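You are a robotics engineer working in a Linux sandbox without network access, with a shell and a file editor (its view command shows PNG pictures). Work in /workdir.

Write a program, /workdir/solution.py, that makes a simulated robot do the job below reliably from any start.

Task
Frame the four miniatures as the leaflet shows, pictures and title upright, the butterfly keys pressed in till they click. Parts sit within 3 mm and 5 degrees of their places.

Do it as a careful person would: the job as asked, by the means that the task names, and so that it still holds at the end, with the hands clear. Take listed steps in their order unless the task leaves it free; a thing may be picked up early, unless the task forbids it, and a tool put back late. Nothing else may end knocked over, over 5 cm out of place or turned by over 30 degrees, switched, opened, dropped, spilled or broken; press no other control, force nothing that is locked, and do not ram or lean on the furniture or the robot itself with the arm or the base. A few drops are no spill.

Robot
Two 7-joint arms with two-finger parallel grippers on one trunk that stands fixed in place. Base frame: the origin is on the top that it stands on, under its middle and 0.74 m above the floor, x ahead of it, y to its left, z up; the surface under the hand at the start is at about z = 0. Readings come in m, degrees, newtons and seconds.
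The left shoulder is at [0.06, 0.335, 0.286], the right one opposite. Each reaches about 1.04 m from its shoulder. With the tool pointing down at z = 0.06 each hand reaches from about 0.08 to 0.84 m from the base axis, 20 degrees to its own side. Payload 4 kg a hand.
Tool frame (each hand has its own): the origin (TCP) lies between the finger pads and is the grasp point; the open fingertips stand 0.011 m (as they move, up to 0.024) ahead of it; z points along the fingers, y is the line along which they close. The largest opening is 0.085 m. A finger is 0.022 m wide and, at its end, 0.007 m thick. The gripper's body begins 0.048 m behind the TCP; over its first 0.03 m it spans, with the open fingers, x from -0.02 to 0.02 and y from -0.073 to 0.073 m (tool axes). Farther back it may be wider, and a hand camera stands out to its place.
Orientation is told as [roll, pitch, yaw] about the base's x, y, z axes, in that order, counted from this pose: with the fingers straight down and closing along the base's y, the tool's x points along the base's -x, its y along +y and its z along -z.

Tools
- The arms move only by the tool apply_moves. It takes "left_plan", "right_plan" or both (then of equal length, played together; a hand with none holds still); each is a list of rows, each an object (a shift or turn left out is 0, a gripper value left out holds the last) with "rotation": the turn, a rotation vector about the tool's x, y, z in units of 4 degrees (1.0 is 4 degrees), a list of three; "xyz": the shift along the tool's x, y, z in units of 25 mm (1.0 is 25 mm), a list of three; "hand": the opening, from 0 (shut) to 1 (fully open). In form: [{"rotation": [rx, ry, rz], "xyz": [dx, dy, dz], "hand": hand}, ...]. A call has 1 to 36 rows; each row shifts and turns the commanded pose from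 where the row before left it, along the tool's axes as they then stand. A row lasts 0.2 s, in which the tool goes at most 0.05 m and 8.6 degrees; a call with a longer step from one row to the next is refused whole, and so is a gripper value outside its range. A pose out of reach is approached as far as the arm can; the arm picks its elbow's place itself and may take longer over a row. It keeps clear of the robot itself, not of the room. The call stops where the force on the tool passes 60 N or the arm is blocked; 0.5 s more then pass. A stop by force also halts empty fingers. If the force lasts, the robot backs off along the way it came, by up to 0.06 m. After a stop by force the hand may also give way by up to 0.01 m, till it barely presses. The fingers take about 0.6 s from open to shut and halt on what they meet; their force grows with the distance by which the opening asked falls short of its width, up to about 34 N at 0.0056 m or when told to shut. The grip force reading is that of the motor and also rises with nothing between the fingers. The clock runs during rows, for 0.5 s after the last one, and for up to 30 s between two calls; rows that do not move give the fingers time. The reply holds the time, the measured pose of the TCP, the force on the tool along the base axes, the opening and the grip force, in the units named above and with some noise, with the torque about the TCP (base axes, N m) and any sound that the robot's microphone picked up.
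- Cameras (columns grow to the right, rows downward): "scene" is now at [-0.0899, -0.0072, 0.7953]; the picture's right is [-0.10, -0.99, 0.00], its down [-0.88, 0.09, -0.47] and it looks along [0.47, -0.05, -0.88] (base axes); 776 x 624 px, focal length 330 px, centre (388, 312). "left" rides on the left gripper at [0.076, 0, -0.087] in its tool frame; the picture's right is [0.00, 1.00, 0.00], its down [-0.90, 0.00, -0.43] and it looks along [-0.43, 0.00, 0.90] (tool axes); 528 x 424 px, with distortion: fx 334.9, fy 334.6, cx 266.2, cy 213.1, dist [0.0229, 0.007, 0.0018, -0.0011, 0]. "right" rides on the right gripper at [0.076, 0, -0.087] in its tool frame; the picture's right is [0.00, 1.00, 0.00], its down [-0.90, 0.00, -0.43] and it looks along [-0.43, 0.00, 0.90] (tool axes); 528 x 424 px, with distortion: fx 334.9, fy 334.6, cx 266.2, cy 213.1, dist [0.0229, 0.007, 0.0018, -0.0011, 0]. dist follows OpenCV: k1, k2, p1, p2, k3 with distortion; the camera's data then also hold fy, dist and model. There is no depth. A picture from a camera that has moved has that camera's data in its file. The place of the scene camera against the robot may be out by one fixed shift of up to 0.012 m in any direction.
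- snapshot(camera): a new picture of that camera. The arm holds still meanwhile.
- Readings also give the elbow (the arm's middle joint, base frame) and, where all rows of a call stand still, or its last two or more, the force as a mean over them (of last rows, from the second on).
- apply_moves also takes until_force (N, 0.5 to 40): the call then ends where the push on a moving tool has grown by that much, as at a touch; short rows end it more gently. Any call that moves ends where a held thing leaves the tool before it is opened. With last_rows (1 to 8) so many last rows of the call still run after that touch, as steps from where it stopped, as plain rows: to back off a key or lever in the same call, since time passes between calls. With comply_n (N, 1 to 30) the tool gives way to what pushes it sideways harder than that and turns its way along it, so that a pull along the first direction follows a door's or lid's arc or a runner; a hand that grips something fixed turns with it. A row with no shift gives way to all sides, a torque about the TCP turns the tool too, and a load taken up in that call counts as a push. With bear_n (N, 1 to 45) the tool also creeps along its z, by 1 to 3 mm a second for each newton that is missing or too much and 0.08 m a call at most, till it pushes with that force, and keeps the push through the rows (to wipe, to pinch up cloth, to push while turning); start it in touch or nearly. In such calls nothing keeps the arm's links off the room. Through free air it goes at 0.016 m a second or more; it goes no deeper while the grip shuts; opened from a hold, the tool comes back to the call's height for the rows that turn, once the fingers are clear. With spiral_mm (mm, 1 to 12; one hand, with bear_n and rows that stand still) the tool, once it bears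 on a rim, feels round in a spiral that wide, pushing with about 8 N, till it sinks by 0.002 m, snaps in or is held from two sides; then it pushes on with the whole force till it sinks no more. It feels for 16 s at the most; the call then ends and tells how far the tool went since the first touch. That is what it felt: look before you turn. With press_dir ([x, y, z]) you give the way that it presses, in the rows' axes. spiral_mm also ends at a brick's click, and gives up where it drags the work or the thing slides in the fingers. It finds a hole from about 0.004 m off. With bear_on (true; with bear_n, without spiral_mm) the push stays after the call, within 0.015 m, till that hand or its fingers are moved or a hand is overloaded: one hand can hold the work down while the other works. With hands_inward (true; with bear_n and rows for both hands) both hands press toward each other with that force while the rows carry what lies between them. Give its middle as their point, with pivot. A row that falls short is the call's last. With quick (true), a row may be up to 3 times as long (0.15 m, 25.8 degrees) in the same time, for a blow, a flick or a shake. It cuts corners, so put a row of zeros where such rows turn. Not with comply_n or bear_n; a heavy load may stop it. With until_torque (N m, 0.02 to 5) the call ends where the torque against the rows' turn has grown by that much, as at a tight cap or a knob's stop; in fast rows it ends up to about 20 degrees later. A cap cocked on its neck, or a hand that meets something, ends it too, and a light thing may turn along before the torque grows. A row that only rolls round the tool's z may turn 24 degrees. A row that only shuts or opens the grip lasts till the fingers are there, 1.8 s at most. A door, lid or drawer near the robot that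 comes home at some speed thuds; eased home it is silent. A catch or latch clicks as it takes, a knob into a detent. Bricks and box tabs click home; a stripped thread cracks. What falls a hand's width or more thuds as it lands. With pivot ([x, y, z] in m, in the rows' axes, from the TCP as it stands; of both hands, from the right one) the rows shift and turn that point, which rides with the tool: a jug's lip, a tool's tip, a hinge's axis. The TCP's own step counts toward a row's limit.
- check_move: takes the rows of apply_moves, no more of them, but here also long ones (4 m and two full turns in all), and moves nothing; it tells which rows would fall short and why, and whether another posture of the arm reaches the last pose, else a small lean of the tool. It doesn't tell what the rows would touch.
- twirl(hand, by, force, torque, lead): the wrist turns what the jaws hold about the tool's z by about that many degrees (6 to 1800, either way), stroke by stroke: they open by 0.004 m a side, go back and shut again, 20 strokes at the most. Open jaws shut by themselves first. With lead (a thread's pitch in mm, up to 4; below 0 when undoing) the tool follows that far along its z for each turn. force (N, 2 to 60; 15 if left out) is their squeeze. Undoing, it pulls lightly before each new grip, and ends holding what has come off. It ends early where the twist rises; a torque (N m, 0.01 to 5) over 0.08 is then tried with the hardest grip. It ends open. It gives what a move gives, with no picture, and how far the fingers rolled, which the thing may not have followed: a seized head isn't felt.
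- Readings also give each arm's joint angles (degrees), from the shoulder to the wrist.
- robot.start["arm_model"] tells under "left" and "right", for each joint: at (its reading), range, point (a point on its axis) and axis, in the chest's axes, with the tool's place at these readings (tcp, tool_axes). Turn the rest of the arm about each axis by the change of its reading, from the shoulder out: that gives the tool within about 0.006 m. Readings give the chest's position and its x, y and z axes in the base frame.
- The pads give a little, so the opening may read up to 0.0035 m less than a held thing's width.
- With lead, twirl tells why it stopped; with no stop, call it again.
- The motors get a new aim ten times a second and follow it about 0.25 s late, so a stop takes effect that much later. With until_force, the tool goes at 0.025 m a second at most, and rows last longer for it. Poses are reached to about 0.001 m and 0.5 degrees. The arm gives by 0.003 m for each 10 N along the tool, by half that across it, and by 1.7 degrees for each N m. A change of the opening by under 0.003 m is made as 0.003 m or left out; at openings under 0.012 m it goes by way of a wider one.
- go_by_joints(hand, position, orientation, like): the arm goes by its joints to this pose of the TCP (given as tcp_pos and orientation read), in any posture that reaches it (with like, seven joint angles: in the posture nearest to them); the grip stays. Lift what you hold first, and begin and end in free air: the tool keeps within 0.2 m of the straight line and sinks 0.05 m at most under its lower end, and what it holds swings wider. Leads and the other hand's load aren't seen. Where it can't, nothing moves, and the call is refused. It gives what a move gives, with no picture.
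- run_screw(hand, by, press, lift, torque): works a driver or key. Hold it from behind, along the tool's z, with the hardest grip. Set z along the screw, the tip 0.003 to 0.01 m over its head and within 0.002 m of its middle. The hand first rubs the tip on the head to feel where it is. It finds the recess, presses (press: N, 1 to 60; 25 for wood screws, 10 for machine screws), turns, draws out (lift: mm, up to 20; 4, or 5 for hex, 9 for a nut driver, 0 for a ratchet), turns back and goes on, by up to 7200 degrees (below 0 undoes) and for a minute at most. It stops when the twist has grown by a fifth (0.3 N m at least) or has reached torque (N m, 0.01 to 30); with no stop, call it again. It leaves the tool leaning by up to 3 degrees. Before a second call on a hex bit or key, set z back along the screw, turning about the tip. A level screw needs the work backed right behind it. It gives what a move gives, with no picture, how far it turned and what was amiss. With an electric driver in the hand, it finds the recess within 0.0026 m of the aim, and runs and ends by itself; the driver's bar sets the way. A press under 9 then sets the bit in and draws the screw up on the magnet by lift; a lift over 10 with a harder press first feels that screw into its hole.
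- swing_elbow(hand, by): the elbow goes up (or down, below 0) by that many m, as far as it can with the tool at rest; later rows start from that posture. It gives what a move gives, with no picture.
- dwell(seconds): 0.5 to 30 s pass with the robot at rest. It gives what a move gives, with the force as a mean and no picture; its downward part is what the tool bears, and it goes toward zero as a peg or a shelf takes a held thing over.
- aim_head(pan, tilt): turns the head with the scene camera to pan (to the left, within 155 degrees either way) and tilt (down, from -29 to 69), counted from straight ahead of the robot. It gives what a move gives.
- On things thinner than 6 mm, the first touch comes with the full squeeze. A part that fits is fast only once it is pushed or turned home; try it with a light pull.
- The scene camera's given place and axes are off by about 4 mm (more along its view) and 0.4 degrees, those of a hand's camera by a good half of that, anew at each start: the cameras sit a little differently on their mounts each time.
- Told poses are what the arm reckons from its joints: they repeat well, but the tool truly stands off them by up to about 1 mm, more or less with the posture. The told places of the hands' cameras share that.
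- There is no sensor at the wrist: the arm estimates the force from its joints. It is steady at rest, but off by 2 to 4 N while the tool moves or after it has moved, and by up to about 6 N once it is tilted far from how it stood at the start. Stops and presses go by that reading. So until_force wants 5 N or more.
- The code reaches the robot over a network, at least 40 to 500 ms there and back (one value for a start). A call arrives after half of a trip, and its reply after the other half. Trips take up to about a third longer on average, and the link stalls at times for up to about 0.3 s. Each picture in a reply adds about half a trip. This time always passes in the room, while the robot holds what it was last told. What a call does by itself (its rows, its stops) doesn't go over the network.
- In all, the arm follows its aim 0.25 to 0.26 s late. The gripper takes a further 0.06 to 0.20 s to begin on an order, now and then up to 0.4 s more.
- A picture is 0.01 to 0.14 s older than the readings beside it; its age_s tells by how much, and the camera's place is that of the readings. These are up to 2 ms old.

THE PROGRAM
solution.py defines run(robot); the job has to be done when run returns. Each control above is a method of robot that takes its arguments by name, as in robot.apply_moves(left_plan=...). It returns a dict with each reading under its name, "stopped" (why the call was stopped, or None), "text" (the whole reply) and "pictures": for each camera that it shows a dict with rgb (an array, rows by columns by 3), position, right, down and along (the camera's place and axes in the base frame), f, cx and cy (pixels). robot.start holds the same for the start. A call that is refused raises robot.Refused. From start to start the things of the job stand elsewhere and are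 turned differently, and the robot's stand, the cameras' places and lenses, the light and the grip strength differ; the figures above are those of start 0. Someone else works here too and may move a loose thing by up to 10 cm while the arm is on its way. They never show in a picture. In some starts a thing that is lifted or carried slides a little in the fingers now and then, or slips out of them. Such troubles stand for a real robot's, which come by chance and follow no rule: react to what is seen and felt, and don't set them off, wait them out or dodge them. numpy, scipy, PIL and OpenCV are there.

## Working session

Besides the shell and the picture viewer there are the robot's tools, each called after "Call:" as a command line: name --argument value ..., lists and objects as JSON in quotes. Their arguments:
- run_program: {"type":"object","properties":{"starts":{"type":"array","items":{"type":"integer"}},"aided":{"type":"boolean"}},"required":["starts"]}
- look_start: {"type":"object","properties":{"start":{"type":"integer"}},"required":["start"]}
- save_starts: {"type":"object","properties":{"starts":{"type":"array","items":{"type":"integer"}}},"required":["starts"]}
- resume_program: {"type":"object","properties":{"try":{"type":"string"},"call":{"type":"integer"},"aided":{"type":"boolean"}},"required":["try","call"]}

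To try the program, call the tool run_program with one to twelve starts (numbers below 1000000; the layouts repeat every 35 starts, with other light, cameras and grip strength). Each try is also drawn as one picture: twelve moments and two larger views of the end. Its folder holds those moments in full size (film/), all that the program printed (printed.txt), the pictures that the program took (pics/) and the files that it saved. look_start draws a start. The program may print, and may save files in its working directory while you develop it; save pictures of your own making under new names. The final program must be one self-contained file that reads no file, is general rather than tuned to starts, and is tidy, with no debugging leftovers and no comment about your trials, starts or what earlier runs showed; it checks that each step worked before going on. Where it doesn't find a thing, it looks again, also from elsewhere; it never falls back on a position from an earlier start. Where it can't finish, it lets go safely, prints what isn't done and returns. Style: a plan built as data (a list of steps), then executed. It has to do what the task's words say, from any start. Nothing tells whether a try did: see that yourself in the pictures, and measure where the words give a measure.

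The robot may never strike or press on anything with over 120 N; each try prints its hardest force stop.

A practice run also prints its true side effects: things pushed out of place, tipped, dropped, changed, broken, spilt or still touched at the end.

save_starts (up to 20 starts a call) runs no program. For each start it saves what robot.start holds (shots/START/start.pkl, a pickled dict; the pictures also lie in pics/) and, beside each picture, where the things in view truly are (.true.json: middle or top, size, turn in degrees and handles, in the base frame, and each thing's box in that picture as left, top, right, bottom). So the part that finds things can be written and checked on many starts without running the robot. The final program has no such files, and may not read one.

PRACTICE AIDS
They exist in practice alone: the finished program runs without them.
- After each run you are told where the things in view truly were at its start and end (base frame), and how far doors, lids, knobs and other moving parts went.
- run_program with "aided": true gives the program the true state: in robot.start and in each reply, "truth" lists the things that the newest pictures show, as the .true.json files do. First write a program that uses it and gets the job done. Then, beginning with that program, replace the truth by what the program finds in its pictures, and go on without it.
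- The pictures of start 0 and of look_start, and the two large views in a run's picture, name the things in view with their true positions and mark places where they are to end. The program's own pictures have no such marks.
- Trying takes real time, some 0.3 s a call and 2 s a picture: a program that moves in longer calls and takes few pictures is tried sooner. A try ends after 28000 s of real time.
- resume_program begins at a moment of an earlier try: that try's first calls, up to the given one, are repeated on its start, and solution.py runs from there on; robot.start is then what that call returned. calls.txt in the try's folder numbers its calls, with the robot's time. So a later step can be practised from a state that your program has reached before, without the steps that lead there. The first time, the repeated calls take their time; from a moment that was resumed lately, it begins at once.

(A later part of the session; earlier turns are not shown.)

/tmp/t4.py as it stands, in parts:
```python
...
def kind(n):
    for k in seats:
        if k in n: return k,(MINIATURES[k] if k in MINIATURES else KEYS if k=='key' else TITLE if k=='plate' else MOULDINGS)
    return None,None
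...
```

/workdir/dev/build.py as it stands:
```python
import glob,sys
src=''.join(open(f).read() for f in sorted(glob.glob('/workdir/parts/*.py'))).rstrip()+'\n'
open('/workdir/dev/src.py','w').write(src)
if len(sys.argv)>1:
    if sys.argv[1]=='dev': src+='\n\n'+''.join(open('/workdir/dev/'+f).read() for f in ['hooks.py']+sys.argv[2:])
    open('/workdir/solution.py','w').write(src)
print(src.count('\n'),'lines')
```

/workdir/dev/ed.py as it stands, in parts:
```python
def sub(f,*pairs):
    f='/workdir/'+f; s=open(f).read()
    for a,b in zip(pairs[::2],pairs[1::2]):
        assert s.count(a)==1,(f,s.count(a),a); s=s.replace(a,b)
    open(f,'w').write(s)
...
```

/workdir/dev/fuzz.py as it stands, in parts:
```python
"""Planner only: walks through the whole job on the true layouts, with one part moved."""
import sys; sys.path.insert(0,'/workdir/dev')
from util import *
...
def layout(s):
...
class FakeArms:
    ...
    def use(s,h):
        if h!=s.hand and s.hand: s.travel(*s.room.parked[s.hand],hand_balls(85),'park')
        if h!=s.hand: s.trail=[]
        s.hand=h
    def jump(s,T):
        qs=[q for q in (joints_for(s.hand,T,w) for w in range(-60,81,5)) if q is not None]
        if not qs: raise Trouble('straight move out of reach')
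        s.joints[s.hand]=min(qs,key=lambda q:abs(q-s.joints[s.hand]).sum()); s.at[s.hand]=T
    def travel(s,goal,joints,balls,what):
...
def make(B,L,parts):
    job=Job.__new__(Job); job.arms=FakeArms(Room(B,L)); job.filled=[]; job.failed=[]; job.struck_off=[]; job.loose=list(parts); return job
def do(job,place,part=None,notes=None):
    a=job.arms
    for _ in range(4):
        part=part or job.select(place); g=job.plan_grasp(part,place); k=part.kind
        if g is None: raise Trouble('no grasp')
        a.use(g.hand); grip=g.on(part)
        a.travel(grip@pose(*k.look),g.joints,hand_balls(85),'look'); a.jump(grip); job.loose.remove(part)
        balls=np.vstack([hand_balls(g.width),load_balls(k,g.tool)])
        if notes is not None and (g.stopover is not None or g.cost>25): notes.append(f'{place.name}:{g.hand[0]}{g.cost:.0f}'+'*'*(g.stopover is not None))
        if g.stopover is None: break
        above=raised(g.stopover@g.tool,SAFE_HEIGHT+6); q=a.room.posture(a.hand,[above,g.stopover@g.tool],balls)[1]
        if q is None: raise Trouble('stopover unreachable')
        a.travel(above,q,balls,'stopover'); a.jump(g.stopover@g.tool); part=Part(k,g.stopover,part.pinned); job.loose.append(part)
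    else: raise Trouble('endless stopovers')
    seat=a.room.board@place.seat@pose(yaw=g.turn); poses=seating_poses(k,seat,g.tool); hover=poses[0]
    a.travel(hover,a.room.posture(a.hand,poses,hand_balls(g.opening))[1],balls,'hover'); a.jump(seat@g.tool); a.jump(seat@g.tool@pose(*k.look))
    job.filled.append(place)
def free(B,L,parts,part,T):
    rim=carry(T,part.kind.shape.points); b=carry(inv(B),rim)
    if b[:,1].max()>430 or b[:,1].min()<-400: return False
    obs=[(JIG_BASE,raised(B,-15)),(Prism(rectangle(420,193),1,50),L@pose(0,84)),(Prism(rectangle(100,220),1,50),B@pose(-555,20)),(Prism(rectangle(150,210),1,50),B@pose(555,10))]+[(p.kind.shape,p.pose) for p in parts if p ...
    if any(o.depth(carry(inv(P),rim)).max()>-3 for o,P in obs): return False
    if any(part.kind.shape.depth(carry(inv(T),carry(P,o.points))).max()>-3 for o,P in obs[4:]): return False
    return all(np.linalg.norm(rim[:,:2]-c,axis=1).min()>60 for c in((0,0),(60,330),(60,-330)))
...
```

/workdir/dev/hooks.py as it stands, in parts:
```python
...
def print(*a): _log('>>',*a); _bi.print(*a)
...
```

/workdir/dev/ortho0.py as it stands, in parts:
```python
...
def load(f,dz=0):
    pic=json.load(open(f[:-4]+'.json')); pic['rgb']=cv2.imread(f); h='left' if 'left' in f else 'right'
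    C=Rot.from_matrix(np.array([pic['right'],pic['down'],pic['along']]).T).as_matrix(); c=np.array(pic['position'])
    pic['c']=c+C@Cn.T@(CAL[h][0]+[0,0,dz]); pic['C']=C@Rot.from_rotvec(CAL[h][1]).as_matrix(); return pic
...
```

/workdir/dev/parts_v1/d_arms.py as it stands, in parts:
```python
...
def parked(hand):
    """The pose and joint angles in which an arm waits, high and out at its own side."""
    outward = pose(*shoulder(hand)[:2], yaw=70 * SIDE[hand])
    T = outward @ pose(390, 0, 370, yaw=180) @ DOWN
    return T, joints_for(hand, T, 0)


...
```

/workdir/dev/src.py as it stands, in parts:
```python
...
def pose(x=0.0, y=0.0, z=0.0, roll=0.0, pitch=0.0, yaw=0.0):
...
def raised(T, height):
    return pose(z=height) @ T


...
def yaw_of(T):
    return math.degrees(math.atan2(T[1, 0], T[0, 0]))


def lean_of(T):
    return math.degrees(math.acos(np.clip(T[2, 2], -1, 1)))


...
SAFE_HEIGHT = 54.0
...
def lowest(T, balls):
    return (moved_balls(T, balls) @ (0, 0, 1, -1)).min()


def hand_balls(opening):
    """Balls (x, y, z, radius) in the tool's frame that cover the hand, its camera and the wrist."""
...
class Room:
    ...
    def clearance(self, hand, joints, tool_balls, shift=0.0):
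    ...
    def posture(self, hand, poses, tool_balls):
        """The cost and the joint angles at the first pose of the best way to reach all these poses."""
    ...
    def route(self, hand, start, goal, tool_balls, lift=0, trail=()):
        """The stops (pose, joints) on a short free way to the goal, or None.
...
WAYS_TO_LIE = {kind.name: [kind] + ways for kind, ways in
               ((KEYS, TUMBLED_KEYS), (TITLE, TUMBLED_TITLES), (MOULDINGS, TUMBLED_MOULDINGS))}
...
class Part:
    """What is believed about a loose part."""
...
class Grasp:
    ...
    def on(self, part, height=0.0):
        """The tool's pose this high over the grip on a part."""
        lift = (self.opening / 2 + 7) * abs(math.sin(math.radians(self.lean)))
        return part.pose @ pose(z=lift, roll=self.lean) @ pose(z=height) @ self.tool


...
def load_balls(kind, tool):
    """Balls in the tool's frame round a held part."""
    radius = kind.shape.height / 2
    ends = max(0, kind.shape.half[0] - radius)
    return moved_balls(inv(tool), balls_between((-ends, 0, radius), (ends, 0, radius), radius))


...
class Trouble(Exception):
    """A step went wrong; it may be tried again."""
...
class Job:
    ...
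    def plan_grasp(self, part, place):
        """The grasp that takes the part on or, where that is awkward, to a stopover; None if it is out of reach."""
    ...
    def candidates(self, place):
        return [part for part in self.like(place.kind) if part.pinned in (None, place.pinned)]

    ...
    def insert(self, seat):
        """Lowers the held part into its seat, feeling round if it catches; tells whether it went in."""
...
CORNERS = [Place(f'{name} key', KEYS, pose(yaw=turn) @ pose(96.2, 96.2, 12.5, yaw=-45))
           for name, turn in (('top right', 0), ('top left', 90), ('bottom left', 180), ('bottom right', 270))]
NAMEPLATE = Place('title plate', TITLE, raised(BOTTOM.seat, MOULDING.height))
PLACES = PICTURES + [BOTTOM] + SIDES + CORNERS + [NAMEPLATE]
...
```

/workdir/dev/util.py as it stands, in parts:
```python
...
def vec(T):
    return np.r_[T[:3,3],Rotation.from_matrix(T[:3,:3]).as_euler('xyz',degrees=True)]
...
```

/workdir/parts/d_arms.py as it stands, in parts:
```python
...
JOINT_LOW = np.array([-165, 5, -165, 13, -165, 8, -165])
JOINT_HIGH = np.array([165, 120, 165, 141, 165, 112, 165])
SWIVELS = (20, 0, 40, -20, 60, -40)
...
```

```bash
cd /workdir; cat > /tmp/tumble2.py <<'E'
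import sys; sys.path.insert(0,'/workdir/dev')
from fuzz import *
def one(s):
    rng=random.Random(s)
    for rep in range(6):
        B,L,parts=layout(s)
        place=rng.choice(CORNERS+CORNERS+[NAMEPLATE]*3)
        job=make(B,L,parts); job.filled=PLACES[:PLACES.index(place)]
        for f in job.filled:
            c=job.candidates(f)
            if c: job.loose.remove(rng.choice(c))
        c=job.candidates(place)
        if not c: continue
        part=rng.choice(c)
        for _ in range(50):
            p=part.pose[:2,3]+((B@place.seat)[:2,3]-part.pose[:2,3])*rng.random()+(rng.gauss(0,25),rng.gauss(0,25)); T=pose(*p,yaw=rng.uniform(0,360))
            if free(B,L,job.loose,part,T): break
        else: continue
        ways=WAYS_TO_LIE[place.kind.name]; part.pose=T; part.kind=rng.choice(ways[1:]); story=[]; a=job.arms; rolls=0
        try:
            for _ in range(8):
                g=job.plan_grasp(part,place); k=part.kind
                if g is None: raise Trouble('no grasp')
                a.use(g.hand); grip=g.on(part); a.travel(grip@pose(*k.look),g.joints,hand_balls(85),'look'); a.jump(grip); job.loose.remove(part)
                balls=np.vstack([hand_balls(g.width),load_balls(k,g.tool)])
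                if g.stopover is None: break
                above=raised(g.stopover@g.tool,SAFE_HEIGHT+6); q=a.room.posture(a.hand,[above,g.stopover@g.tool],balls)[1]
                if q is None: raise Trouble('stopover unreachable')
                a.travel(above,q,balls,'stopover'); a.jump(g.stopover@g.tool)
                if lean_of(g.stopover)>5:
                    rolls+=1; k=ways[0] if rolls==3 else rng.choice(ways[1:3]); story.append('r%.0f'%g.cost)
                else: story.append('m%.0f'%g.cost)
                part=Part(k,pose(*g.stopover[:2,3],yaw=yaw_of(g.stopover))); job.loose.append(part)
        except Trouble as e:
            if 'no way' in str(e):
                h,A,qa,G,qg,balls=a.bad
                print(s,h,'from',vec(A).round().tolist(),qa.round().tolist(),'clr %.0f'%a.room.clearance(h,qa,balls),'\n    to',G[:3,3].round().tolist(),'z',G[:3,2].round(2).tolist(),qg.round().tolist(),'clr %.0f low %.0f'%(a.room.clearance(h,qg,balls),lowest(G,balls)))
                print('    from parked:',a.room.route(h,a.room.parked[h],(G,qg),balls) is not None,' start to parked',a.room.route(h,(A,qa),a.room.parked[h],balls) is not None)
            else: print(s,e)
for s in (1,4,6,7,8,9,11,13,18,31): one(s)
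E
python3 /tmp/tumble2.py
```

```text
1 right from [170.0, 108.0, 88.0, 180.0, 20.0, 90.0] [64.0, 50.0, -26.0, 81.0, 22.0, 75.0, -6.0] clr 20 
    to [152.0, 90.0, 83.0] z [0.77, -0.0, -0.64] [139.0, 59.0, 48.0, 107.0, 13.0, 40.0, -115.0] clr 5 low 62
    from parked: False  start to parked True
1 right from [170.0, 98.0, 88.0, 180.0, 20.0, 90.0] [63.0, 49.0, -27.0, 83.0, 22.0, 74.0, -6.0] clr 20 
    to [152.0, 90.0, 83.0] z [0.77, -0.0, -0.64] [139.0, 59.0, 48.0, 107.0, 13.0, 40.0, -115.0] clr 5 low 62
    from parked: False  start to parked True
4 right from [188.0, 24.0, 89.0, 180.0, 20.0, 152.0] [62.0, 37.0, -34.0, 113.0, 46.0, 56.0, 27.0] clr 20 
    to [152.0, 90.0, 82.0] z [0.77, -0.0, -0.64] [139.0, 59.0, 48.0, 107.0, 13.0, 40.0, -115.0] clr 5 low 61
    from parked: False  start to parked True
6 right from [170.0, 108.0, 89.0, 180.0, 20.0, 90.0] [64.0, 50.0, -26.0, 81.0, 22.0, 75.0, -6.0] clr 20 
    to [152.0, 90.0, 82.0] z [0.77, -0.0, -0.64] [139.0, 59.0, 48.0, 107.0, 13.0, 40.0, -115.0] clr 5 low 61
    from parked: False  start to parked True
6 right from [170.0, 98.0, 88.0, 180.0, 20.0, 90.0] [63.0, 49.0, -27.0, 83.0, 22.0, 74.0, -6.0] clr 20 
    to [152.0, 90.0, 83.0] z [0.77, -0.0, -0.64] [139.0, 59.0, 48.0, 107.0, 13.0, 40.0, -115.0] clr 5 low 62
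    from parked: False  start to parked True
6 right from [170.0, 104.0, 89.0, 180.0, 20.0, 90.0] [64.0, 49.0, -26.0, 82.0, 22.0, 74.0, -6.0] clr 20 
    to [152.0, 90.0, 82.0] z [0.77, -0.0, -0.64] [139.0, 59.0, 48.0, 107.0, 13.0, 40.0, -115.0] clr 5 low 61
    from parked: False  start to parked True
7 right from [170.0, 98.0, 88.0, 180.0, 20.0, 90.0] [63.0, 49.0, -27.0, 83.0, 22.0, 74.0, -6.0] clr 20 
    to [152.0, 90.0, 83.0] z [0.77, -0.0, -0.64] [139.0, 59.0, 48.0, 107.0, 13.0, 40.0, -115.0] clr 5 low 62
    from parked: False  start to parked True
7 right from [170.0, 104.0, 88.0, 180.0, 20.0, 90.0] [64.0, 49.0, -26.0, 82.0, 22.0, 74.0, -6.0] clr 20 
    to [152.0, 90.0, 83.0] z [0.77, -0.0, -0.64] [139.0, 59.0, 48.0, 107.0, 13.0, 40.0, -115.0] clr 5 low 62
    from parked: False  start to parked True
8 left from [162.0, -150.0, 89.0, 180.0, 20.0, 180.0] [72.0, 43.0, -30.0, 98.0, 49.0, 57.0, 52.0] clr 20 
    to [152.0, -150.0, 82.0] z [0.77, -0.0, -0.64] [134.0, 62.0, 47.0, 95.0, 12.0, 47.0, -111.0] clr 19 low 61
    from parked: False  start to parked True
9 left from [200.0, -24.0, 97.0, 180.0, 20.0, 56.0] [45.0, 26.0, -11.0, 126.0, -35.0, 25.0, -79.0] clr 20 
    to [145.0, -110.0, 85.0] z [0.77, -0.0, -0.64] [138.0, 60.0, 48.0, 103.0, 12.0, 43.0, -113.0] clr 17 low 61
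    from parked: False  start to parked True
11 left from [170.0, -124.0, 89.0, -180.0, 20.0, -90.0] [65.0, 51.0, -26.0, 77.0, 22.0, 77.0, -5.0] clr 20 
    to [152.0, -110.0, 82.0] z [0.77, -0.0, -0.64] [138.0, 60.0, 48.0, 103.0, 12.0, 42.0, -114.0] clr 12 low 61
    from parked: False  start to parked True
13 left from [174.0, -203.0, 89.0, -180.0, 20.0, 154.0] [69.0, 43.0, -29.0, 97.0, 54.0, 49.0, 77.0] clr 20 
    to [152.0, -190.0, 82.0] z [0.77, -0.0, -0.64] [130.0, 64.0, 46.0, 87.0, 11.0, 51.0, -109.0] clr 20 low 61
    from parked: False  start to parked True
18 left from [162.0, -134.0, 79.0, 180.0, 20.0, 162.0] [69.0, 40.0, -32.0, 108.0, 58.0, 48.0, 60.0] clr 20 
    to [162.0, -150.0, 75.0] z [0.77, -0.0, -0.64] [133.0, 63.0, 46.0, 96.0, 12.0, 45.0, -112.0] clr 15 low 58
    from parked: False  start to parked True
31 left from [187.0, -136.0, 89.0, 180.0, 20.0, 112.0] [47.0, 37.0, -43.0, 118.0, 70.0, 29.0, 107.0] clr 20 
    to [152.0, -150.0, 82.0] z [0.77, -0.0, -0.64] [134.0, 62.0, 47.0, 95.0, 12.0, 47.0, -111.0] clr 19 low 61
    from parked: False  start to parked True
```

```bash
cd /workdir; cat dev/hooks.py; ls runs/026_start91 runs/023_start22; head -c 1500 runs/023_start22/calls.txt
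```

```text
# ======== development hooks (not part of the final program)
import pickle as _pickle, time as _time, traceback as _tb, builtins as _bi, sys as _sys
_LOG=[]; _TXT=[]
def _vec(T): return np.round(np.r_[T[:3,3],Rotation.from_matrix(T[:3,:3]).as_euler('xyz',degrees=True)],2).tolist()
def _log(*a): _TXT.append(' '.join(str(x) for x in a))
def print(*a): _log('>>',*a); _bi.print(*a)
class _Rec:
    def __init__(s,robot): s._r=robot; s.start=robot.start; s.Refused=robot.Refused; s.n=0; s.keep('start',{},robot.start)
    def keep(s,name,kw,r):
        r=dict(r); r['pictures']={k:{a:b for a,b in p.items() if a!='rgb'} for k,p in (r.get('pictures') or {}).items()}; _LOG.append((s.n,name,kw,r))
    def __getattr__(s,name):
        def call(**kw):
            s.n+=1; t=_time.time()
            if s.n>600: raise RuntimeError('too many calls')
            try: r=getattr(s._r,name)(**kw)
            except s._r.Refused as e:
                _LOG.append((s.n,name,kw,str(e))); _log(s.n,name,'REFUSED',e); raise
            s.keep(name,kw,r)
            h=kw.get('hand') or ('left' if 'left_plan' in kw else 'right')
            if 'time_s' in r and name!='snapshot':
                extra={k:v for k,v in r.items() if not k.startswith(('left','right','chest','head','time','text','pictures','truth','stopped'))}
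                opt={k:v for k,v in kw.items() if k in('until_force','bear_n','spiral_mm')}
                _log(s.n,name[:5],h[0],opt or '','t',r['time_s'],np.round(np.array(r[h+'_tcp_pos'])*1000,1).tolist(),r[h+'_orientation'],'F',r[h+'_wrist_force'],'w',round(r[h+'_grip_width']*1000,1),r[h+'_finger_force'],np.round(r[h+'_joint angles']).astype(int).tolist(),(r['stopped'] or '').replace('the force on the tool changed by as much as was asked; the commanded pose now lies on the row\'s line, as far along as the tool got','touch'),extra or '')
            else: _log(s.n,name,kw.get('camera',''))
            return r
        return call
_refine=refine
_vinit=View.__init__
def _vi(s,*a,**k): _vinit(s,*a,**k); s.n=_LOG[-1][0]
View.__init__=_vi
_NAMES={id(v):k for k,v in list(globals().items()) if isinstance(v,(Prism,Round))}
_NAMES.update({id(IN_HAND[MOULDING]):'MOULDING',id(IN_HAND[KEY]):'KEY'})
def _spec(s):
    return _NAMES.get(id(s)) or ([(_spec(m),T) for m,T in s.members] if isinstance(s,Group) else ('round',s.rings))
_SEEN=[]
def _who():
    f=_sys._getframe(2)
    return f.f_code.co_qualname.split('.<locals>')[0].split('.')[-1]
def refine(views,shape,guess,*a,**k):
    view=views[-1]; s=_refine(views,shape,guess,*a,**k); _SEEN.append(dict(n=view.n,cam=view.pose,free=np.packbits(view.free),shape=_spec(shape),guess=guess,args=a,kw=k,pose=s.pose,support=s.support,seen=s.seen,who=_who(),ns=[v.n for v in views],cams=[v.pose for v in views]))
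    if _SEEN[-1]['who']!='held_pose': _log('     fit',_SEEN[-1]['who'],_NAMES.get(id(shape),'group'),_vec(s.pose),'d',_vec(inv(guess)@s.pose),'sup %.2f seen %.2f'%(s.support,s.seen))
    return s
_held=held_pose
def held_pose(view,kind,expected,tool):
    s=_held(view,kind,expected,tool); _log('     fit held',kind.name,_vec(s.pose),'d',_vec(inv(expected)@s.pose),'sup %.2f seen %.2f'%(s.support,s.seen)); return s
_run=run
def run(robot):
    t=_time.time(); rec=_Rec(robot)
    try: _run(rec)
    except Exception: _log(_tb.format_exc()); print('CRASH',repr(_sys.exc_info()[1]),[(f.lineno,f.name) for f in _tb.extract_tb(_sys.exc_info()[2])][-4:])
    finally:
        last=[r for _,_,_,r in _LOG if isinstance(r,dict) and 'time_s' in r][-1]
        _bi.print('calls',rec.n,'sim',last['time_s'],'real',round(_time.time()-t))
        open('log.txt','w').write('\n'.join(_TXT)+'\n'); _pickle.dump(_LOG,open('log.pkl','wb')); _pickle.dump(_SEEN,open('fits.pkl','wb'))
runs/023_start22:
calls.txt
film
film.png
pics
printed.txt
solution.py

runs/026_start91:
calls.txt
film
film.png
fits.pkl
log.pkl
log.txt
pics
printed.txt
solution.py
1 0.3 s snapshot
2 8.9 s go_by_joints
3 13.4 s go_by_joints
4 17.8 s go_by_joints
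5 21.4 s go_by_joints
6 25.3 s go_by_joints
7 25.8 s snapshot
8 35.8 s go_by_joints
9 36.3 s snapshot
10 41.6 s go_by_joints
11 45.4 s go_by_joints
12 49.5 s go_by_joints
13 52.8 s go_by_joints
14 53.3 s snapshot
15 63.5 s go_by_joints
16 64.0 s snapshot
17 68.3 s go_by_joints
18 72.4 s go_by_joints
19 72.9 s snapshot
20 78.5 s go_by_joints
21 78.9 s snapshot
22 82.9 s go_by_joints
23 83.3 s snapshot
24 93.1 s go_by_joints
25 93.5 s snapshot
26 95.9 s apply_moves
27 96.5 s snapshot
28 98.1 s apply_moves
29 99.8 s apply_moves
30 101.5 s go_by_joints
31 102.0 s snapshot
32 105.1 s go_by_joints
33 105.7 s snapshot
34 108.2 s apply_moves
35 108.7 s snapshot
36 112.0 s apply_moves
37 114.3 s apply_moves
38 116.3 s apply_moves
39 121.0 s go_by_joints
40 121.4 s snapshot
41 123.8 s apply_moves
42 127.1 s apply_moves
43 128.7 s apply_moves
44 130.2 s apply_moves
45 131.8 s apply_moves
46 132.2 s snapshot
47 140.2 s go_by_joints
48 140.8 s snapshot
49 143.4 s apply_moves
50 144.0 s snapshot
51 147.3 s apply_moves
52 149.0 s apply_moves
53 151.0 s apply_moves
54 158.5 s go_by_joints
55 159.0 s snapshot
56 161.7 s apply_moves
57 165.1 s apply_moves
58 166.7 s apply_moves
59 168.5 s apply_moves
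60 170.1 s apply_moves
61 170.6 s snapshot
62 175.6 s go_by_joints
63 180.1 s go_by_joints
64 184.5 s go_by_joints
65 187.1 s go_by_joints
66 190.9 s go_by_joints
67 191.3 s snapshot
68 193.6 s apply_moves
69 194.2 s
```

```bash
cd /workdir; python3 - <<'E'
import glob,pickle,numpy as np
v=[]
for f in glob.glob('runs/02[0-9]_*/log.pkl')+glob.glob('runs/019_*/log.pkl'):
    L=pickle.load(open(f,'rb'))
    m=max(max(r['left_joint angles'][0],r['right_joint angles'][0]) for _,_,_,r in L if isinstance(r,dict) and 'time_s' in r and 'left_joint angles' in r)
    v.append((round(m),f.split('/')[1]))
print(sorted(v)[-25:]); print(np.percentile([a for a,_ in v],[10,50,90]))
E
```

```text
[(86, '021_start73'), (86, '022_start118'), (86, '025_start20'), (86, '026_start55'), (86, '029_start3'), (86, '029_start91'), (87, '019_start72'), (87, '019_start74'), (87, '021_start112'), (87, '021_start116'), (87, '025_start13'), (87, '026_start59'), (88, '020_start107'), (88, '020_start88'), (88, '020_start89'), (88, '021_start88'), (88, '022_start123'), (89, '026_start65'), (90, '026_start60'), (92, '026_start126'), (94, '022_start120'), (95, '022_start121'), (96, '029_start12'), (128, '025_start56'), (128, '025_start91')]
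[65.  80.5 89.3]
```

```bash
cd /workdir; python3 - <<'E'
import sys; sys.path.insert(0,'dev')
from ed import sub
sub('parts/d_arms.py','JOINT_HIGH = np.array([165, 120, 165, 141, 165, 112, 165])','JOINT_HIGH = np.array([110, 120, 165, 141, 165, 112, 165])    # the first limit keeps an arm in front of the mast')
E
python3 dev/build.py; time python3 /tmp/tumble.py
```

```text
1785 lines
0 6 2.8 [([29.0, -160.0, -180.0], ['r18', 'm25', 'r17', 'm19', 'r17'])]
1 6 2.5 [([90.0, -148.0, -128.0], ['m11', 'r21', 'r20', 'm11', 'r21']), ([61.0, -164.0, 171.0], ['r18', 'm18', 'r17', 'm19', 'r17'])]
2 6 0.4 []
3 6 0.7 []
4 6 1.8 [([168.0, -187.0, -78.0], ['m17', 'r19', 'm11', 'r18', 'm6', 'r18']), ([138.0, -152.0, 5.0], ['r20', 'm11', 'r21', 'm11', 'r19']), ([183.0, -119.0, -64.0], ['r24', 'm9', 'r18', 'm6', 'r18'])]
5 6 0.2 []
6 6 2.0 []
7 6 1.9 []
8 6 2.1 [([60.0, -148.0, 151.0], ['r18', 'm18', 'r17', 'm19', 'r17'])]
9 6 3.6 []
10 6 1.6 [([-389.0, -75.0, 154.0], ['m9', 'r20', 'm9', 'r20', 'm9', 'r20'])]
11 6 0.3 []
12 6 2.1 [([-187.0, -132.0, 30.0], ['r22', 'm13', 'r24', 'm12', 'r24'])]
13 6 0.9 [([210.0, 35.0, 143.0], ['m8', 'r17', 'r16', 'r16', 'm9'])]
14 6 2.0 [([160.0, -121.0, 124.0], ['m8', 'r18', 'm6', 'r18', 'm6', 'r18'])]
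15 6 2.5 []
16 6 2.2 [([40.0, -205.0, -128.0], ['r18', 'm9', 'r16', 'm9', 'r16'])]
17 6 0.4 []
18 6 0.2 []
19 6 0.2 []
20 6 0.6 []
21 6 0.6 []
22 6 4.0 [([-75.0, -148.0, 9.0], ['m15', 'r22', 'm29', 'r22', 'm29', 'r22']), ([-157.0, -95.0, 143.0], ['m24', 'r22', 'm29', 'r22', 'm29', 'r22'])]
23 6 0.3 []
24 6 12.4 [([-28.0, -204.0, -99.0], ['m27', 'r18', 'm18', 'r22', 'r19'])]
25 6 2.2 []
26 6 2.9 []
27 6 1.5 []
28 6 0.7 []
29 6 2.0 [([43.0, -162.0, 33.0], ['r19', 'm18', 'r17', 'm18', 'r17'])]
30 6 0.9 []
31 6 0.5 []
real	2m26.132s
user	4m44.878s
sys	0m0.165s
```

```bash
cd /workdir; (python3 dev/fuzz.py whole $(seq 0 15) > /tmp/w1.txt 2>&1 &  python3 dev/fuzz.py whole $(seq 16 31) > /tmp/w2.txt 2>&1; wait); cat /tmp/w1.txt /tmp/w2.txt; python3 dev/build.py dev; python3 dev/smoke.py
```

```text
0 legs [ 0 21  9] route 0.1s 9s []
1 legs [ 0 22  7] route 0.1s 9s []
2 legs [ 0 20  9] route 0.1s 9s []
3 legs [ 0 21  8] route 0.1s 8s []
4 legs [ 0 23  5] route 0.1s 9s []
5 legs [ 0 21  8] route 0.1s 9s []
6 legs [ 0 22  7] route 0.1s 9s []
7 legs [ 0 18 12] route 0.1s 9s []
8 legs [ 0 22  6] route 0.1s 10s []
9 legs [ 0 22  5] route 0.1s 8s []
10 legs [ 0 24  3] route 0.1s 7s []
11 legs [ 0 23  8] route 0.1s 10s []
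12 legs [ 0 21  9  1] route 0.1s 8s []
13 legs [ 0 20 10] route 0.1s 10s []
14 legs [ 0 22  8] route 0.1s 8s []
15 legs [ 0 23  5] route 0.1s 8s []
16 legs [ 0 25  4  1] route 0.1s 8s []
17 legs [ 0 21  8] route 0.1s 9s []
18 legs [ 0 18  8] route 0.1s 8s []
19 legs [ 0 22  6] route 0.1s 8s []
20 legs [ 0 23 12] route 0.1s 11s ['pinned moulding:r10*', 'bottom right key:r21*']
21 legs [ 0 26  6] route 0.1s 13s ['pinned moulding:l30*']
22 legs [ 0 17  8] route 0.1s 7s []
23 legs [ 0 18 15] route 0.1s 9s []
24 legs [ 0 23 10] route 0.1s 12s ['pinned moulding:r12*']
25 legs [ 0 21  9] route 0.1s 9s []
26 legs [ 0 19 13] route 0.1s 9s []
27 legs [ 0 20 10] route 0.1s 10s []
28 legs [ 0 20 10] route 0.1s 9s []
29 legs [ 0 22  8] route 0.1s 9s []
30 legs [ 0 22  9] route 0.1s 10s []
31 legs [ 0 18 14] route 0.1s 9s []
1841 lines
167 {'lying', 'resting', 'held_pose', 'right_face'}
     fit held moulding [298.33, -58.6, 61.39, 0.19, -0.16, -90.01] d [2.68, -0.07, -1.59, -0.01, -0.06, -0.11] sup 0.78 seen 0.58
UNDEFINED x top
UNDEFINED up top
UNDEFINED side top
UNDEFINED y top
UNDEFINED z top
UNDEFINED balls top
UNDEFINED colour top
UNDEFINED shape top
UNDEFINED tips top
UNDEFINED kind top
UNDEFINED ways top
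UNDEFINED name top
UNDEFINED turn top
UNDEFINED k top
UNDEFINED v top
butterfly key 13 left cost 24 [ 176. -150.    5.   70.    0.  -90.] 0.2s
butterfly key 13 left cost 19 [440. 216.   5.  70.   0.   0.] 0.0s
butterfly key 12.4 left cost 18 [ 164. -270.    6.   70.    0.   90.] 0.4s
butterfly key 12.4 left cost 19 [440. 216.   6.  70.   0.   0.] 0.0s
butterfly key 22 left cost 18 [ 160. -270.    6.   70.    0.   90.] 0.4s
butterfly key 22 left cost 19 [440. 220.   6.  70.   0.   0.] 0.0s
title plate 9 left cost 22 [ 215. -314.    8.   70.    0. -180.] 0.2s
title plate 9 left cost 19 [440. 214.   8.  70.   0.   0.] 0.0s
title plate 18 left cost 24 [ 178. -150.    4.   70.    0.  -90.] 0.1s
title plate 18 left cost 19 [440. 218.   4.  70.   0.   0.] 0.0s
moulding 32 right cost 10 [ 158. -390.    8.   48.    0.   90.] 0.3s bench 0.0 [  1.  28.   9.  42.  14.  80.  91. 123.]
moulding 32 right cost 11 [ 158. -390.    8.   48.    0.   90.] 0.3s bench 0.0 [ 28.   1.  42.   9.  80.  14. 123.  91.]
moulding 32 right cost 11 [170. -70.   0.   0.   0. -90.] 2.9s bench 0.0 [ 15.  15.  34.  34.  70.  70. 163. 163.]
moulding 32 right cost 10 [ 158. -390.    8.   48.    0.   90.] 0.3s bench 0.0 [  1.  28.   9.  42.  14.  80.  91. 123.]
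moulding 32 right cost 11 [ 158. -390.    8.   48.    0.   90.] 0.3s bench 0.0 [ 28.   1.  42.   9.  80.  14. 123.  91.]
moulding 32 right cost 11 [170. -70.   0.   0.   0. -90.] 2.9s bench 0.0 [ 15.  15.  34.  34.  70.  70. 163. 163.]
```

```bash
cd /workdir; cat parts/c_vision.py parts/g_telling.py
```

```text
# ---------------------------------------------------------------- seeing

def told_pose(picture):
    T = pose(*(1000 * np.array(picture['position'])))
    T[:3, :3] = Rotation.from_matrix(np.array([picture['right'], picture['down'], picture['along']]).T).as_matrix()
    return T


class View:
    """One picture and the pose of the camera that took it."""

    def __init__(self, picture, camera):
        self.pose = camera
        self.focal = np.array([picture['f'], picture.get('fy', picture['f'])])
        self.centre = np.array([picture['cx'], picture['cy']])
        self.dist = picture.get('dist', (0, 0, 0, 0, 0))
        self.image = np.asarray(picture['rgb'], np.float32)
        self.free = np.zeros(self.image.shape[:2], np.uint8)
        self.free[3:-3, 3:-3] = 1
        red, green, blue = np.moveaxis(np.log(cv2.GaussianBlur(self.image, (0, 0), 0.7) + 4), 2, 0)
        tones = np.dstack([red - green, blue - green, green])
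        self.tones = tones - self.bench_tone(tones[::4, ::4].reshape(-1, 3))

    @staticmethod
    def bench_tone(tones):
        """The commonest greenish colour in the picture."""
        greenness = -tones[:, 0] - tones[:, 1]
        tones = tones[(greenness > 0.2) & (greenness < 0.62) & (tones[:, 2] > 4.0)]
        if len(tones) < 50:
            return np.array([-0.14, -0.2, 5.0], np.float32)
        counts, a, b = np.histogram2d(tones[:, 0], tones[:, 1], bins=50, range=[(-0.6, 0.4), (-0.7, 0.3)])
        i, j = np.unravel_index(cv2.GaussianBlur(counts, (0, 0), 1).argmax(), counts.shape)
        near = np.hypot(tones[:, 0] - a[i] - 0.01, tones[:, 1] - b[j] - 0.01) < 0.06
        return np.median(tones[near], axis=0)

    def pixels(self, points):
        """Where points given in the camera's frame show."""
        depth = np.maximum(points[..., 2], 1.0)
        x, y = np.clip(points[..., 0] / depth, -3, 3), np.clip(points[..., 1] / depth, -3, 3)
        k1, k2, p1, p2, k3 = self.dist
        r2 = x * x + y * y
        gain = 1 + r2 * (k1 + r2 * (k2 + r2 * k3))
        return np.stack([x * gain + 2 * p1 * x * y + p2 * (r2 + 2 * x * x),
                         y * gain + 2 * p2 * x * y + p1 * (r2 + 2 * y * y)], axis=-1) * self.focal + self.centre

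    def project(self, points):
        return self.pixels(carry(inv(self.pose), points))

    @staticmethod
    def sample(image, pixels, mode=cv2.INTER_LINEAR):
        grid = pixels.astype(np.float32)
        if grid.ndim == 2:
            return cv2.remap(image, grid[None], None, mode)[0]
        return cv2.remap(image, grid, None, mode)

    def shows(self, pixels):
        return self.sample(self.free, pixels, cv2.INTER_NEAREST) > 0

    def hide(self, points, margin=3):
        """Marks what the convex hull of these points covers as not to be used."""
        points = carry(inv(self.pose), points)
        ahead = points[abs(points[:, :2]).max(axis=1) < 3 * points[:, 2]]
        if len(ahead):
            hull = cv2.convexHull(self.pixels(ahead).round().astype(np.int32))
            cv2.fillConvexPoly(self.free, hull, 0)
            cv2.polylines(self.free, [hull], True, 0, 2 * margin)

    def overlap(self, points, corners):
        """The share of these points that show within the outline of a solid with these corners."""
        hull = cv2.convexHull(self.project(corners).astype(np.float32))
        return np.mean([cv2.pointPolygonTest(hull, (x, y), False) > 0 for x, y in self.project(points)])

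    def coloured(self, colour, pixels):
        """How well the picture has this colour at these pixels, from 0 to 1."""
        tones = self.sample(self.tones, pixels)
        inside = [np.minimum(tones - low, high - tones).min(axis=-1)
                  for low, high in np.swapaxes(COLOURS[colour], 1, 2)]
        return np.clip(np.max(inside, axis=0) / 0.08 + 0.5, 0, 1)

    def brightness(self, T, xs, ys, z):
        """The picture's brightness on a grid in the frame T; rows follow ys."""
        grid = box(xs, ys, [z]).reshape(len(xs), len(ys), 3).swapaxes(0, 1)
        return self.sample(self.image, self.project(carry(T, grid))).mean(axis=-1)

    def trace(self, shape, T, reach):
        """Finds the edges of a shape with pose T in the camera's frame, up to `reach` pixels off."""
        points, along, weight = shape.edges(inv(T)[:3, 3])
        at = self.pixels(carry(T, points))
        tangent = self.pixels(carry(T, points + 0.1 * along)) - at
        tangent /= np.linalg.norm(tangent, axis=1, keepdims=True) + 1e-9
        normal = tangent[:, ::-1] * (1, -1)
        keep = self.shows(at)
        if not keep.any():
            return points[keep], normal[keep], at[keep], weight[keep], weight[keep], 0.0
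        seen = weight[keep].sum() / weight.sum()
        points, weight, at, tangent, normal = (v[keep] for v in (points, weight, at, tangent, normal))
        offsets = np.arange(-reach - 1, reach + 1.1, 0.5)
        line = at[:, None] + offsets[:, None] * normal[:, None]
        profile = sum(self.sample(self.image, line + s * tangent[:, None], cv2.INTER_CUBIC) for s in (-1, 0, 1)) / 3
        slope = np.sqrt(((profile[:, 2:] - profile[:, :-2]) ** 2).mean(axis=2))
        before, middle, after = slope[:, :-2], slope[:, 1:-1], slope[:, 2:]
        offsets = offsets[2:-2]
        peaks = np.where((middle >= before) & (middle > after), middle, 0)
        rows = np.arange(len(points))
        best = np.argmax(np.sqrt(peaks) * np.exp(-0.5 * (offsets / reach) ** 2), axis=1)
        before, middle, after = before[rows, best], middle[rows, best], after[rows, best]
        curvature = np.minimum(before - 2 * middle + after, -1e-6)
        shift = offsets[best] + np.clip(0.25 * (before - after) / curvature, -0.25, 0.25)
        contrast = peaks[rows, best] / (profile.mean(axis=(1, 2)) + 30)
        return points, normal, at + shift[:, None] * normal, weight, np.clip((contrast - 0.02) / 0.04, 0, 1), seen


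@dataclass
class Sighting:
    pose: np.ndarray
    support: float = 0.0    # share of the visible edges that the picture has
    seen: float = 0.0       # share of the edges that is visible


def fit_edges(views, shape, guess, sigma, x):
    """Moves the shape by x = (shift, turn), expected within `sigma` of zero, onto its edges."""
    starts = [inv(view.pose) @ guess for view in views]
    for reach in (4, 2.5, 1.5, 1.5):
        traces = [view.trace(shape, start @ pose(*x), reach) for view, start in zip(views, starts)]
        weight, strength = (np.concatenate([trace[i] for trace in traces]) for i in (3, 4))
        if len(weight) < 8:
            return Sighting(guess)

        def misses(x):
            return np.concatenate([((view.pixels(carry(start @ pose(*x), points)) - found) * normal).sum(axis=1)
                                   for view, start, (points, normal, found, *_) in zip(views, starts, traces)])

        miss = misses(x)
        slopes = np.column_stack([(misses(x + 0.01 * step) - miss) / 0.01 for step in np.eye(6)])
        change = np.zeros(6)
        for scale in (reach, reach / 2, reach / 3, reach / 3):
            w = 200 * weight / weight.sum() * strength / (1 + ((miss + slopes @ change) / scale) ** 2) ** 2
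            change = np.linalg.solve(slopes.T @ (slopes * w[:, None]) + np.diag(sigma ** -2),
                                     -slopes.T @ (miss * w) - x / sigma ** 2)
        x = x + change
    support = (weight * strength * np.exp(-0.5 * (misses(x) / 0.7) ** 2)).sum() / weight.sum()
    return Sighting(guess @ pose(*x), support, np.mean([trace[5] for trace in traces]))


# How far a fit may stray from its guess: shifts along, then turns about, x, y and z.
LYING = (20, 20, 0.05, 0.02, 0.02, 20)
ASKEW = (20, 20, 15, 15, 15, 20)


def refine(views, shape, guess, sigma=LYING, rings=(2,), heights=(0,)):
    """The best edge fit that is found from the guess and from rings of starts round it."""
    shifts = [(0, 0)] + [(radius * math.cos(a), radius * math.sin(a)) for radius in rings
                         for a in np.linspace(0, 2 * math.pi, max(6, round(1.5 * radius)), endpoint=False)]
    fits = [fit_edges(views, shape, guess, np.array(sigma, float), np.array([x, y, z, 0, 0, 0.0]))
            for x, y in shifts for z in heights]
    return max(fits, key=lambda sighting: sighting.support)


def colour_share(view, prism, colour, T):
    pixels = view.project(carry(T, prism.face))
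    shown = view.shows(pixels)
    return float(view.coloured(colour, pixels)[shown].mean()) if shown.any() else 0.0


def weakest_side(view, prism, T):
    """The support that the picture gives to the least supported visible side of a prism."""
    local = inv(view.pose) @ T
    points, normal, found, weight, strength, _ = view.trace(prism, local, 2)
    misses = ((view.pixels(carry(local, points)) - found) * normal).sum(axis=1)
    agreement = strength * np.exp(-0.5 * misses ** 2)
    across = points[:, :2] / prism.half
    side = np.argmax(np.hstack([across, -across]), axis=1)
    return min((np.average(agreement[side == i], weights=weight[side == i])
                for i in range(4) if (side == i).sum() > 3), default=0)


def stencil(prism, yaw, step, size):
    """What the top of a prism looks like to `sweep`: edge directions, its face and a ring round it."""
    T, out = pose(yaw=yaw), np.zeros((size, size, 4), np.float32)
    cells = np.round(carry(T, prism.points)[:, :2] / step).astype(int) + size // 2
    normal = prism.outward @ T[:3, :3].T
    angle = 2 * np.arctan2(normal[:, 1], normal[:, 0])
    np.add.at(out, (cells[:, 1], cells[:, 0], 0), np.cos(angle) / len(cells))
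    np.add.at(out, (cells[:, 1], cells[:, 0], 1), np.sin(angle) / len(cells))
    ring = (prism.points + 14 * prism.outward)[prism.exposed]
    for channel, points in ((2, prism.face), (3, ring)):
        cells = np.round(carry(T, points)[:, :2] / step).astype(int) + size // 2
        np.add.at(out, (cells[:, 1], cells[:, 0], channel), 1 / len(cells))
    return out


def sweep(view, prism, colour, middle, half, step, yaws, count=1):
    """The likeliest poses, with scores, of a prism that lies within `half` of the pose `middle`, turned by `yaws`."""
    pad = math.ceil((prism.radius + 15) / step)
    xs, ys = (step * np.arange(-reach - pad, reach + pad + 1) for reach in np.round(np.divide(half, step)))
    pixels = view.project(carry(middle, np.dstack([*np.meshgrid(xs, ys), np.full((len(ys), len(xs)), prism.height)])))
    shown = view.shows(pixels)
    image = np.log(view.sample(cv2.GaussianBlur(view.image, (0, 0), 0.8), pixels) + 20)
    gx, gy = (cv2.Sobel(image, cv2.CV_32F, i, 1 - i) / 8 for i in (1, 0))
    scale = shown / ((gx * gx + gy * gy).sum(axis=2) + 0.06 ** 2)
    tint = view.coloured(colour, pixels) * shown
    features = np.dstack([(gx * gx - gy * gy).sum(axis=2) * scale, 2 * (gx * gy).sum(axis=2) * scale,
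                          0.7 * tint, -0.5 * tint]).astype(np.float32)
    scores = np.array([cv2.matchTemplate(features, stencil(prism, yaw, step, 2 * pad + 1), cv2.TM_CCORR)
                       for yaw in yaws])
    scores *= cv2.dilate(tint, np.ones((9, 9)))[pad:-pad, pad:-pad] > 0.5
    found = []
    for _ in range(count):
        k, j, i = np.unravel_index(scores.argmax(), scores.shape)
        T = pose(xs[i + pad], ys[j + pad], yaw=yaws[k])
        found.append((float(scores[k, j, i]), middle @ T))
        taken = np.zeros(scores.shape[1:], np.uint8)
        hull = cv2.convexHull(((carry(T, prism.corners)[:, :2] - (xs[pad], ys[pad])) / step).round().astype(np.int32))
        cv2.fillConvexPoly(taken, hull, 1)
        cv2.polylines(taken, [hull], True, 1, round(2 * (prism.half.min() + 4) / step))
        scores[:, taken > 0] = -1
    return found


# ---------------------------------------------------------------- making things out

def blankness(view, T, start, end):
    """How bright a stretch of the plate's line of lettering is against the brass beside it."""
    along = np.arange(start, end, 0.4)
    line, beside = (view.brightness(T, along, across, PLATE.height).mean()
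                    for across in (np.arange(-2, 2.1, 0.5), (-6, -5, 5, 6)))
    return line / (beside + 1)


def shows_peg_holes(view, T):
    """Whether a moulding on its side has two dark dots, as far apart as the pegs, on its face towards y."""
    face = view.brightness(T @ pose(y=MOULDING.height / 2, roll=90), np.arange(-85, 86), np.arange(13, 20), 0)
    darkest = cv2.blur(face, (3, 3)).min(axis=0)
    return np.maximum(darkest[:-100], darkest[100:]).min() < 0.68 * np.median(face)


def upright(view, kind, T):
    """The pose turned so that its y points to the top of the picture, the title or a moulding on its side."""
    def sky(T):
        across, band = np.arange(-24, 25, 2.0), np.arange(12, 25, 2.0)
        upper, lower = (view.brightness(T, across, side * band, MINIATURE.height).mean() for side in (1, -1))
        return upper - lower

    def word_gap(T):
        return blankness(view, T, -7.6, -6)

    if kind.shape is MINIATURE:
        return max(quarter_turns(T), key=sky)
    if kind in TUMBLED_MOULDINGS:
        facing = T @ pose(yaw=180 * (carry(inv(T), view.pose[:3, 3])[1] < 0))
        return facing @ pose(yaw=180 * shows_peg_holes(view, facing))
    return max((T, T @ pose(yaw=180)), key=word_gap) if kind is TITLE else T


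def has_pins(view, T):
    """Whether something stands out from a moulding at both places of the pins."""
    def contrast(place):
        pin, beside = (view.sample(view.tones, view.project(carry(T @ place, points)))
                       for points in (box((-1.5, 0, 1.5), (-1.5, 0, 1.5), (24, 27, 30)),
                                      box((-16, -12, 12, 16), (-2, 0, 2), [MOULDING.height])))
        return np.percentile(np.linalg.norm(pin - np.median(beside, axis=0), axis=1), 80)

    return bool(min(contrast(place) for _, place in PINS) > 0.2)


def likely_poses(view, kind, centre, half, floor, least):
    step, turn = max(1.0, kind.shape.radius / 50), min(10, round(300 / kind.shape.radius))
    yaws = range(0, kind.period, turn)
    found = sweep(view, kind.shape, kind.colour, pose(*centre, floor), (half, half), step, yaws, 3)
    return [T for score, T in found if score > least]


def right_face(view, kind, sighting):
    """Whether a flat plate shows its holes, and its lettering or its bare back as this kind does."""
    return (kind.shape is not PLATE or sighting.seen < 0.75
            or (blankness(view, sighting.pose, -26, 26) > 0.94) == kind.tumbled
            and refine([view], HOLES, sighting.pose, (0.5, 0.5, 0.05, 0.02, 0.02, 0.5), ()).support > 0.3)


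def genuine(view, kind, sighting, least=None):
    """Whether a sighting has the edges, the colour, all the sides and the face of this kind of part."""
    return (sighting.support > (least or (0.68 if kind.name == KEYS.name else 0.56))
            and sighting.seen > 0.75 * kind.tumbled
            and colour_share(view, kind.shape, kind.colour, sighting.pose) > (0.2 if kind.shape is MINIATURE else 0.35)
            and weakest_side(view, kind.shape, sighting.pose) > 0.22
            and right_face(view, kind, sighting))


def distinct(found, obstacles=()):
    """The (kind, sighting) pairs, likeliest first, without those that overlap a likelier one."""
    def likelihood(pair):
        kind, sighting = pair
        underside, ground = ground_under(kind.shape, sighting.pose, obstacles, 2)
        level_and_free = lean_of(sighting.pose) < 0.5 and (underside > ground - 4).all()
        return (sighting.support + 0.1 * level_and_free - 0.04 * kind.tumbled
                - 0.08 * (kind.shape in (KEY_ON_END, PLATE_ON_SIDE)))

    kept = []
    for kind, sighting in sorted(found, key=likelihood, reverse=True):
        face = carry(sighting.pose, kind.shape.face[::5])
        if all((better.shape.depth(carry(inv(seen.pose), face)) > -2).mean() < 0.15 for better, seen in kept):
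            kept.append((kind, sighting))
    return kept


def ground_under(prism, T, obstacles, margin=0.0):
    """The heights of points on a prism's underside, and of the obstacles that reach `margin` beneath them."""
    points = carry(T, np.vstack([prism.feet[::2], prism.face[::12] * (1, 1, 0)]))
    ground = np.zeros(len(points))
    for obstacle, P in obstacles:
        if math.dist(P[:2, 3], T[:2, 3]) < prism.radius + obstacle.radius:
            over = obstacle.depth(carry(inv(P), points)) > margin
            ground[over] = np.maximum(ground[over], P[2, 3] + obstacle.height)
    return points[:, 2], ground


def lying(view, prism, guess):
    """The fit of a part that lies on the bench.  One with mitred ends is also sought along its length."""
    fit = refine([view], prism, guess)
    reach = {MOULDING: 20, MOULDING_ON_LONG_SIDE: 40}.get(prism)
    if not reach or fit.support < 0.5:
        return fit
    return max((refine([view], prism, fit.pose @ pose(x), rings=()) for x in range(-reach, reach + 1, 4)),
               key=lambda sighting: sighting.support)


def resting(views, prism, guess, obstacles):
    """The fit of a part that lies on some of the obstacles, or None."""
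    fit = refine(views, prism, refine(views[:1], prism, guess, ASKEW).pose, ASKEW)
    underside, ground = ground_under(prism, fit.pose, obstacles)
    if fit.seen < 0.8 or not ground.any() or abs((underside - ground).min()) > 11 or underside.min() < -4:
        return None
    if np.ptp(ground) == 0 and ground[0] > BOARD.height + 5:
        return refine(views, prism, pose(*fit.pose[:2, 3], ground[0], yaw=yaw_of(fit.pose)), rings=(3,))
    return fit


def spot(views, kinds, centre, half, frame, supports=(), guesses=(), seated=()):
    """The parts of these kinds, as (kind, sighting), that lie round `centre` beside the frame or on a support.

    `seated` gives the corners of such parts that sit in the frame and do not count."""
    found = []
    for kind, floor in itertools.product(kinds, (0, 12, 26, 37) if supports else (0,)):
        for T in [*guesses, *likely_poses(views[0], kind, centre, half, floor, 0.45)]:
            if floor == 0 and not ground_under(kind.shape, T, frame, 6)[1].any():
                found.append((kind, lying(views[0], kind.shape, T), None))
            if ground_under(kind.shape, T, supports, -3)[1].max() > max(0, floor - 5):
                found.append((kind, resting(views, kind.shape, T, supports), 0.78 if kind.tumbled else None))
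    found = [(kind, fit) for kind, fit, least in found if fit and genuine(views[0], kind, fit, least)
             and all(views[0].overlap(carry(fit.pose, kind.shape.face), corners) < 0.45 for corners in seated)]
    shapes = [kind.shape for kind in kinds] + [prism for prism, _ in frame]
    return distinct(found, [(prism, P) for prism, P in supports if prism not in shapes])


def solve_camera(views, tools, rough):
    """A hand camera's true pose on its tool and the board's pose, from pictures of the pegs."""
    centres, pixels = np.array([carry(T, (0, 0, 5)) for T in PEGS]), []
    for view in views:
        [(_, back)] = sweep(view, BOARD, 'black', raised(rough, -BOARD.height), (40, 40), 2, range(-4, 5, 2))
        pegs = refine([view], Group((PEG, T) for T in PEGS), raised(back, BOARD.height),
                      (6, 6, 8, 1, 1, 3), (4, 8), (0, -6, 6))
        if pegs.support < 0.6:
            raise Trouble('the pegs are not to be seen')
        pixels.append(view.project(carry(pegs.pose, centres)))

    def misses(x):
        points = carry(rough @ pose(x[6], x[7], yaw=x[8]), centres)
        errors = [(view.pixels(carry(inv(view.pose @ pose(*x[:6])), points)) - at)[view.shows(at)].ravel()
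                  for view, at in zip(views, pixels)]
        return np.concatenate([np.concatenate(errors) / 0.25, x / (4, 4, 5, 0.4, 0.4, 0.4, 30, 30, 5)])

    x = least_squares(misses, np.zeros(9)).x
    return inv(tools[0]) @ views[0].pose @ pose(*x[:6]), rough @ pose(x[6], x[7], yaw=x[8])


def held_pose(view, kind, expected, tool):
    """A held part's pose.  The jaws fix it across; between them it may have slid down or swung."""
    jaws = pose(yaw=90 * round(yaw_of(inv(expected) @ tool @ DOWN) / 90))
    shape, guess = Group([(IN_HAND[kind.shape], inv(jaws))]), expected @ jaws
    across, twist = (0.1, 0.03) if kind is KEYS else (2, 1.0)
    starts = [(pose(x), (2, 0.1, 0.1)) for x in (0, -2, 2, -4, 4)]
    starts += [(pose(z=z), (0.03, 2, 0.03)) for z in (0, -2, -3.5, -5)]
    if kind is not KEYS:
        starts += [(pose(x, 0, z, pitch=pitch), (6, 5, 10))
                   for x in (0, -4, 4) for z in (0, -4) for pitch in (0, -5, 5)]

    def likelihood(sighting):
        slip = inv(guess) @ sighting.pose
        along, _, down = abs(slip[:3, 3])
        return sighting.support - 0.04 * max(0, along - 1) - 0.015 * down - 0.03 * lean_of(slip)

    best = max((refine([view], shape, guess @ start, (along, across, down, 0.1, swing, twist), (1.5,))
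                for start, (along, down, swing) in starts), key=likelihood)
    return replace(best, pose=best.pose @ inv(jaws))
```

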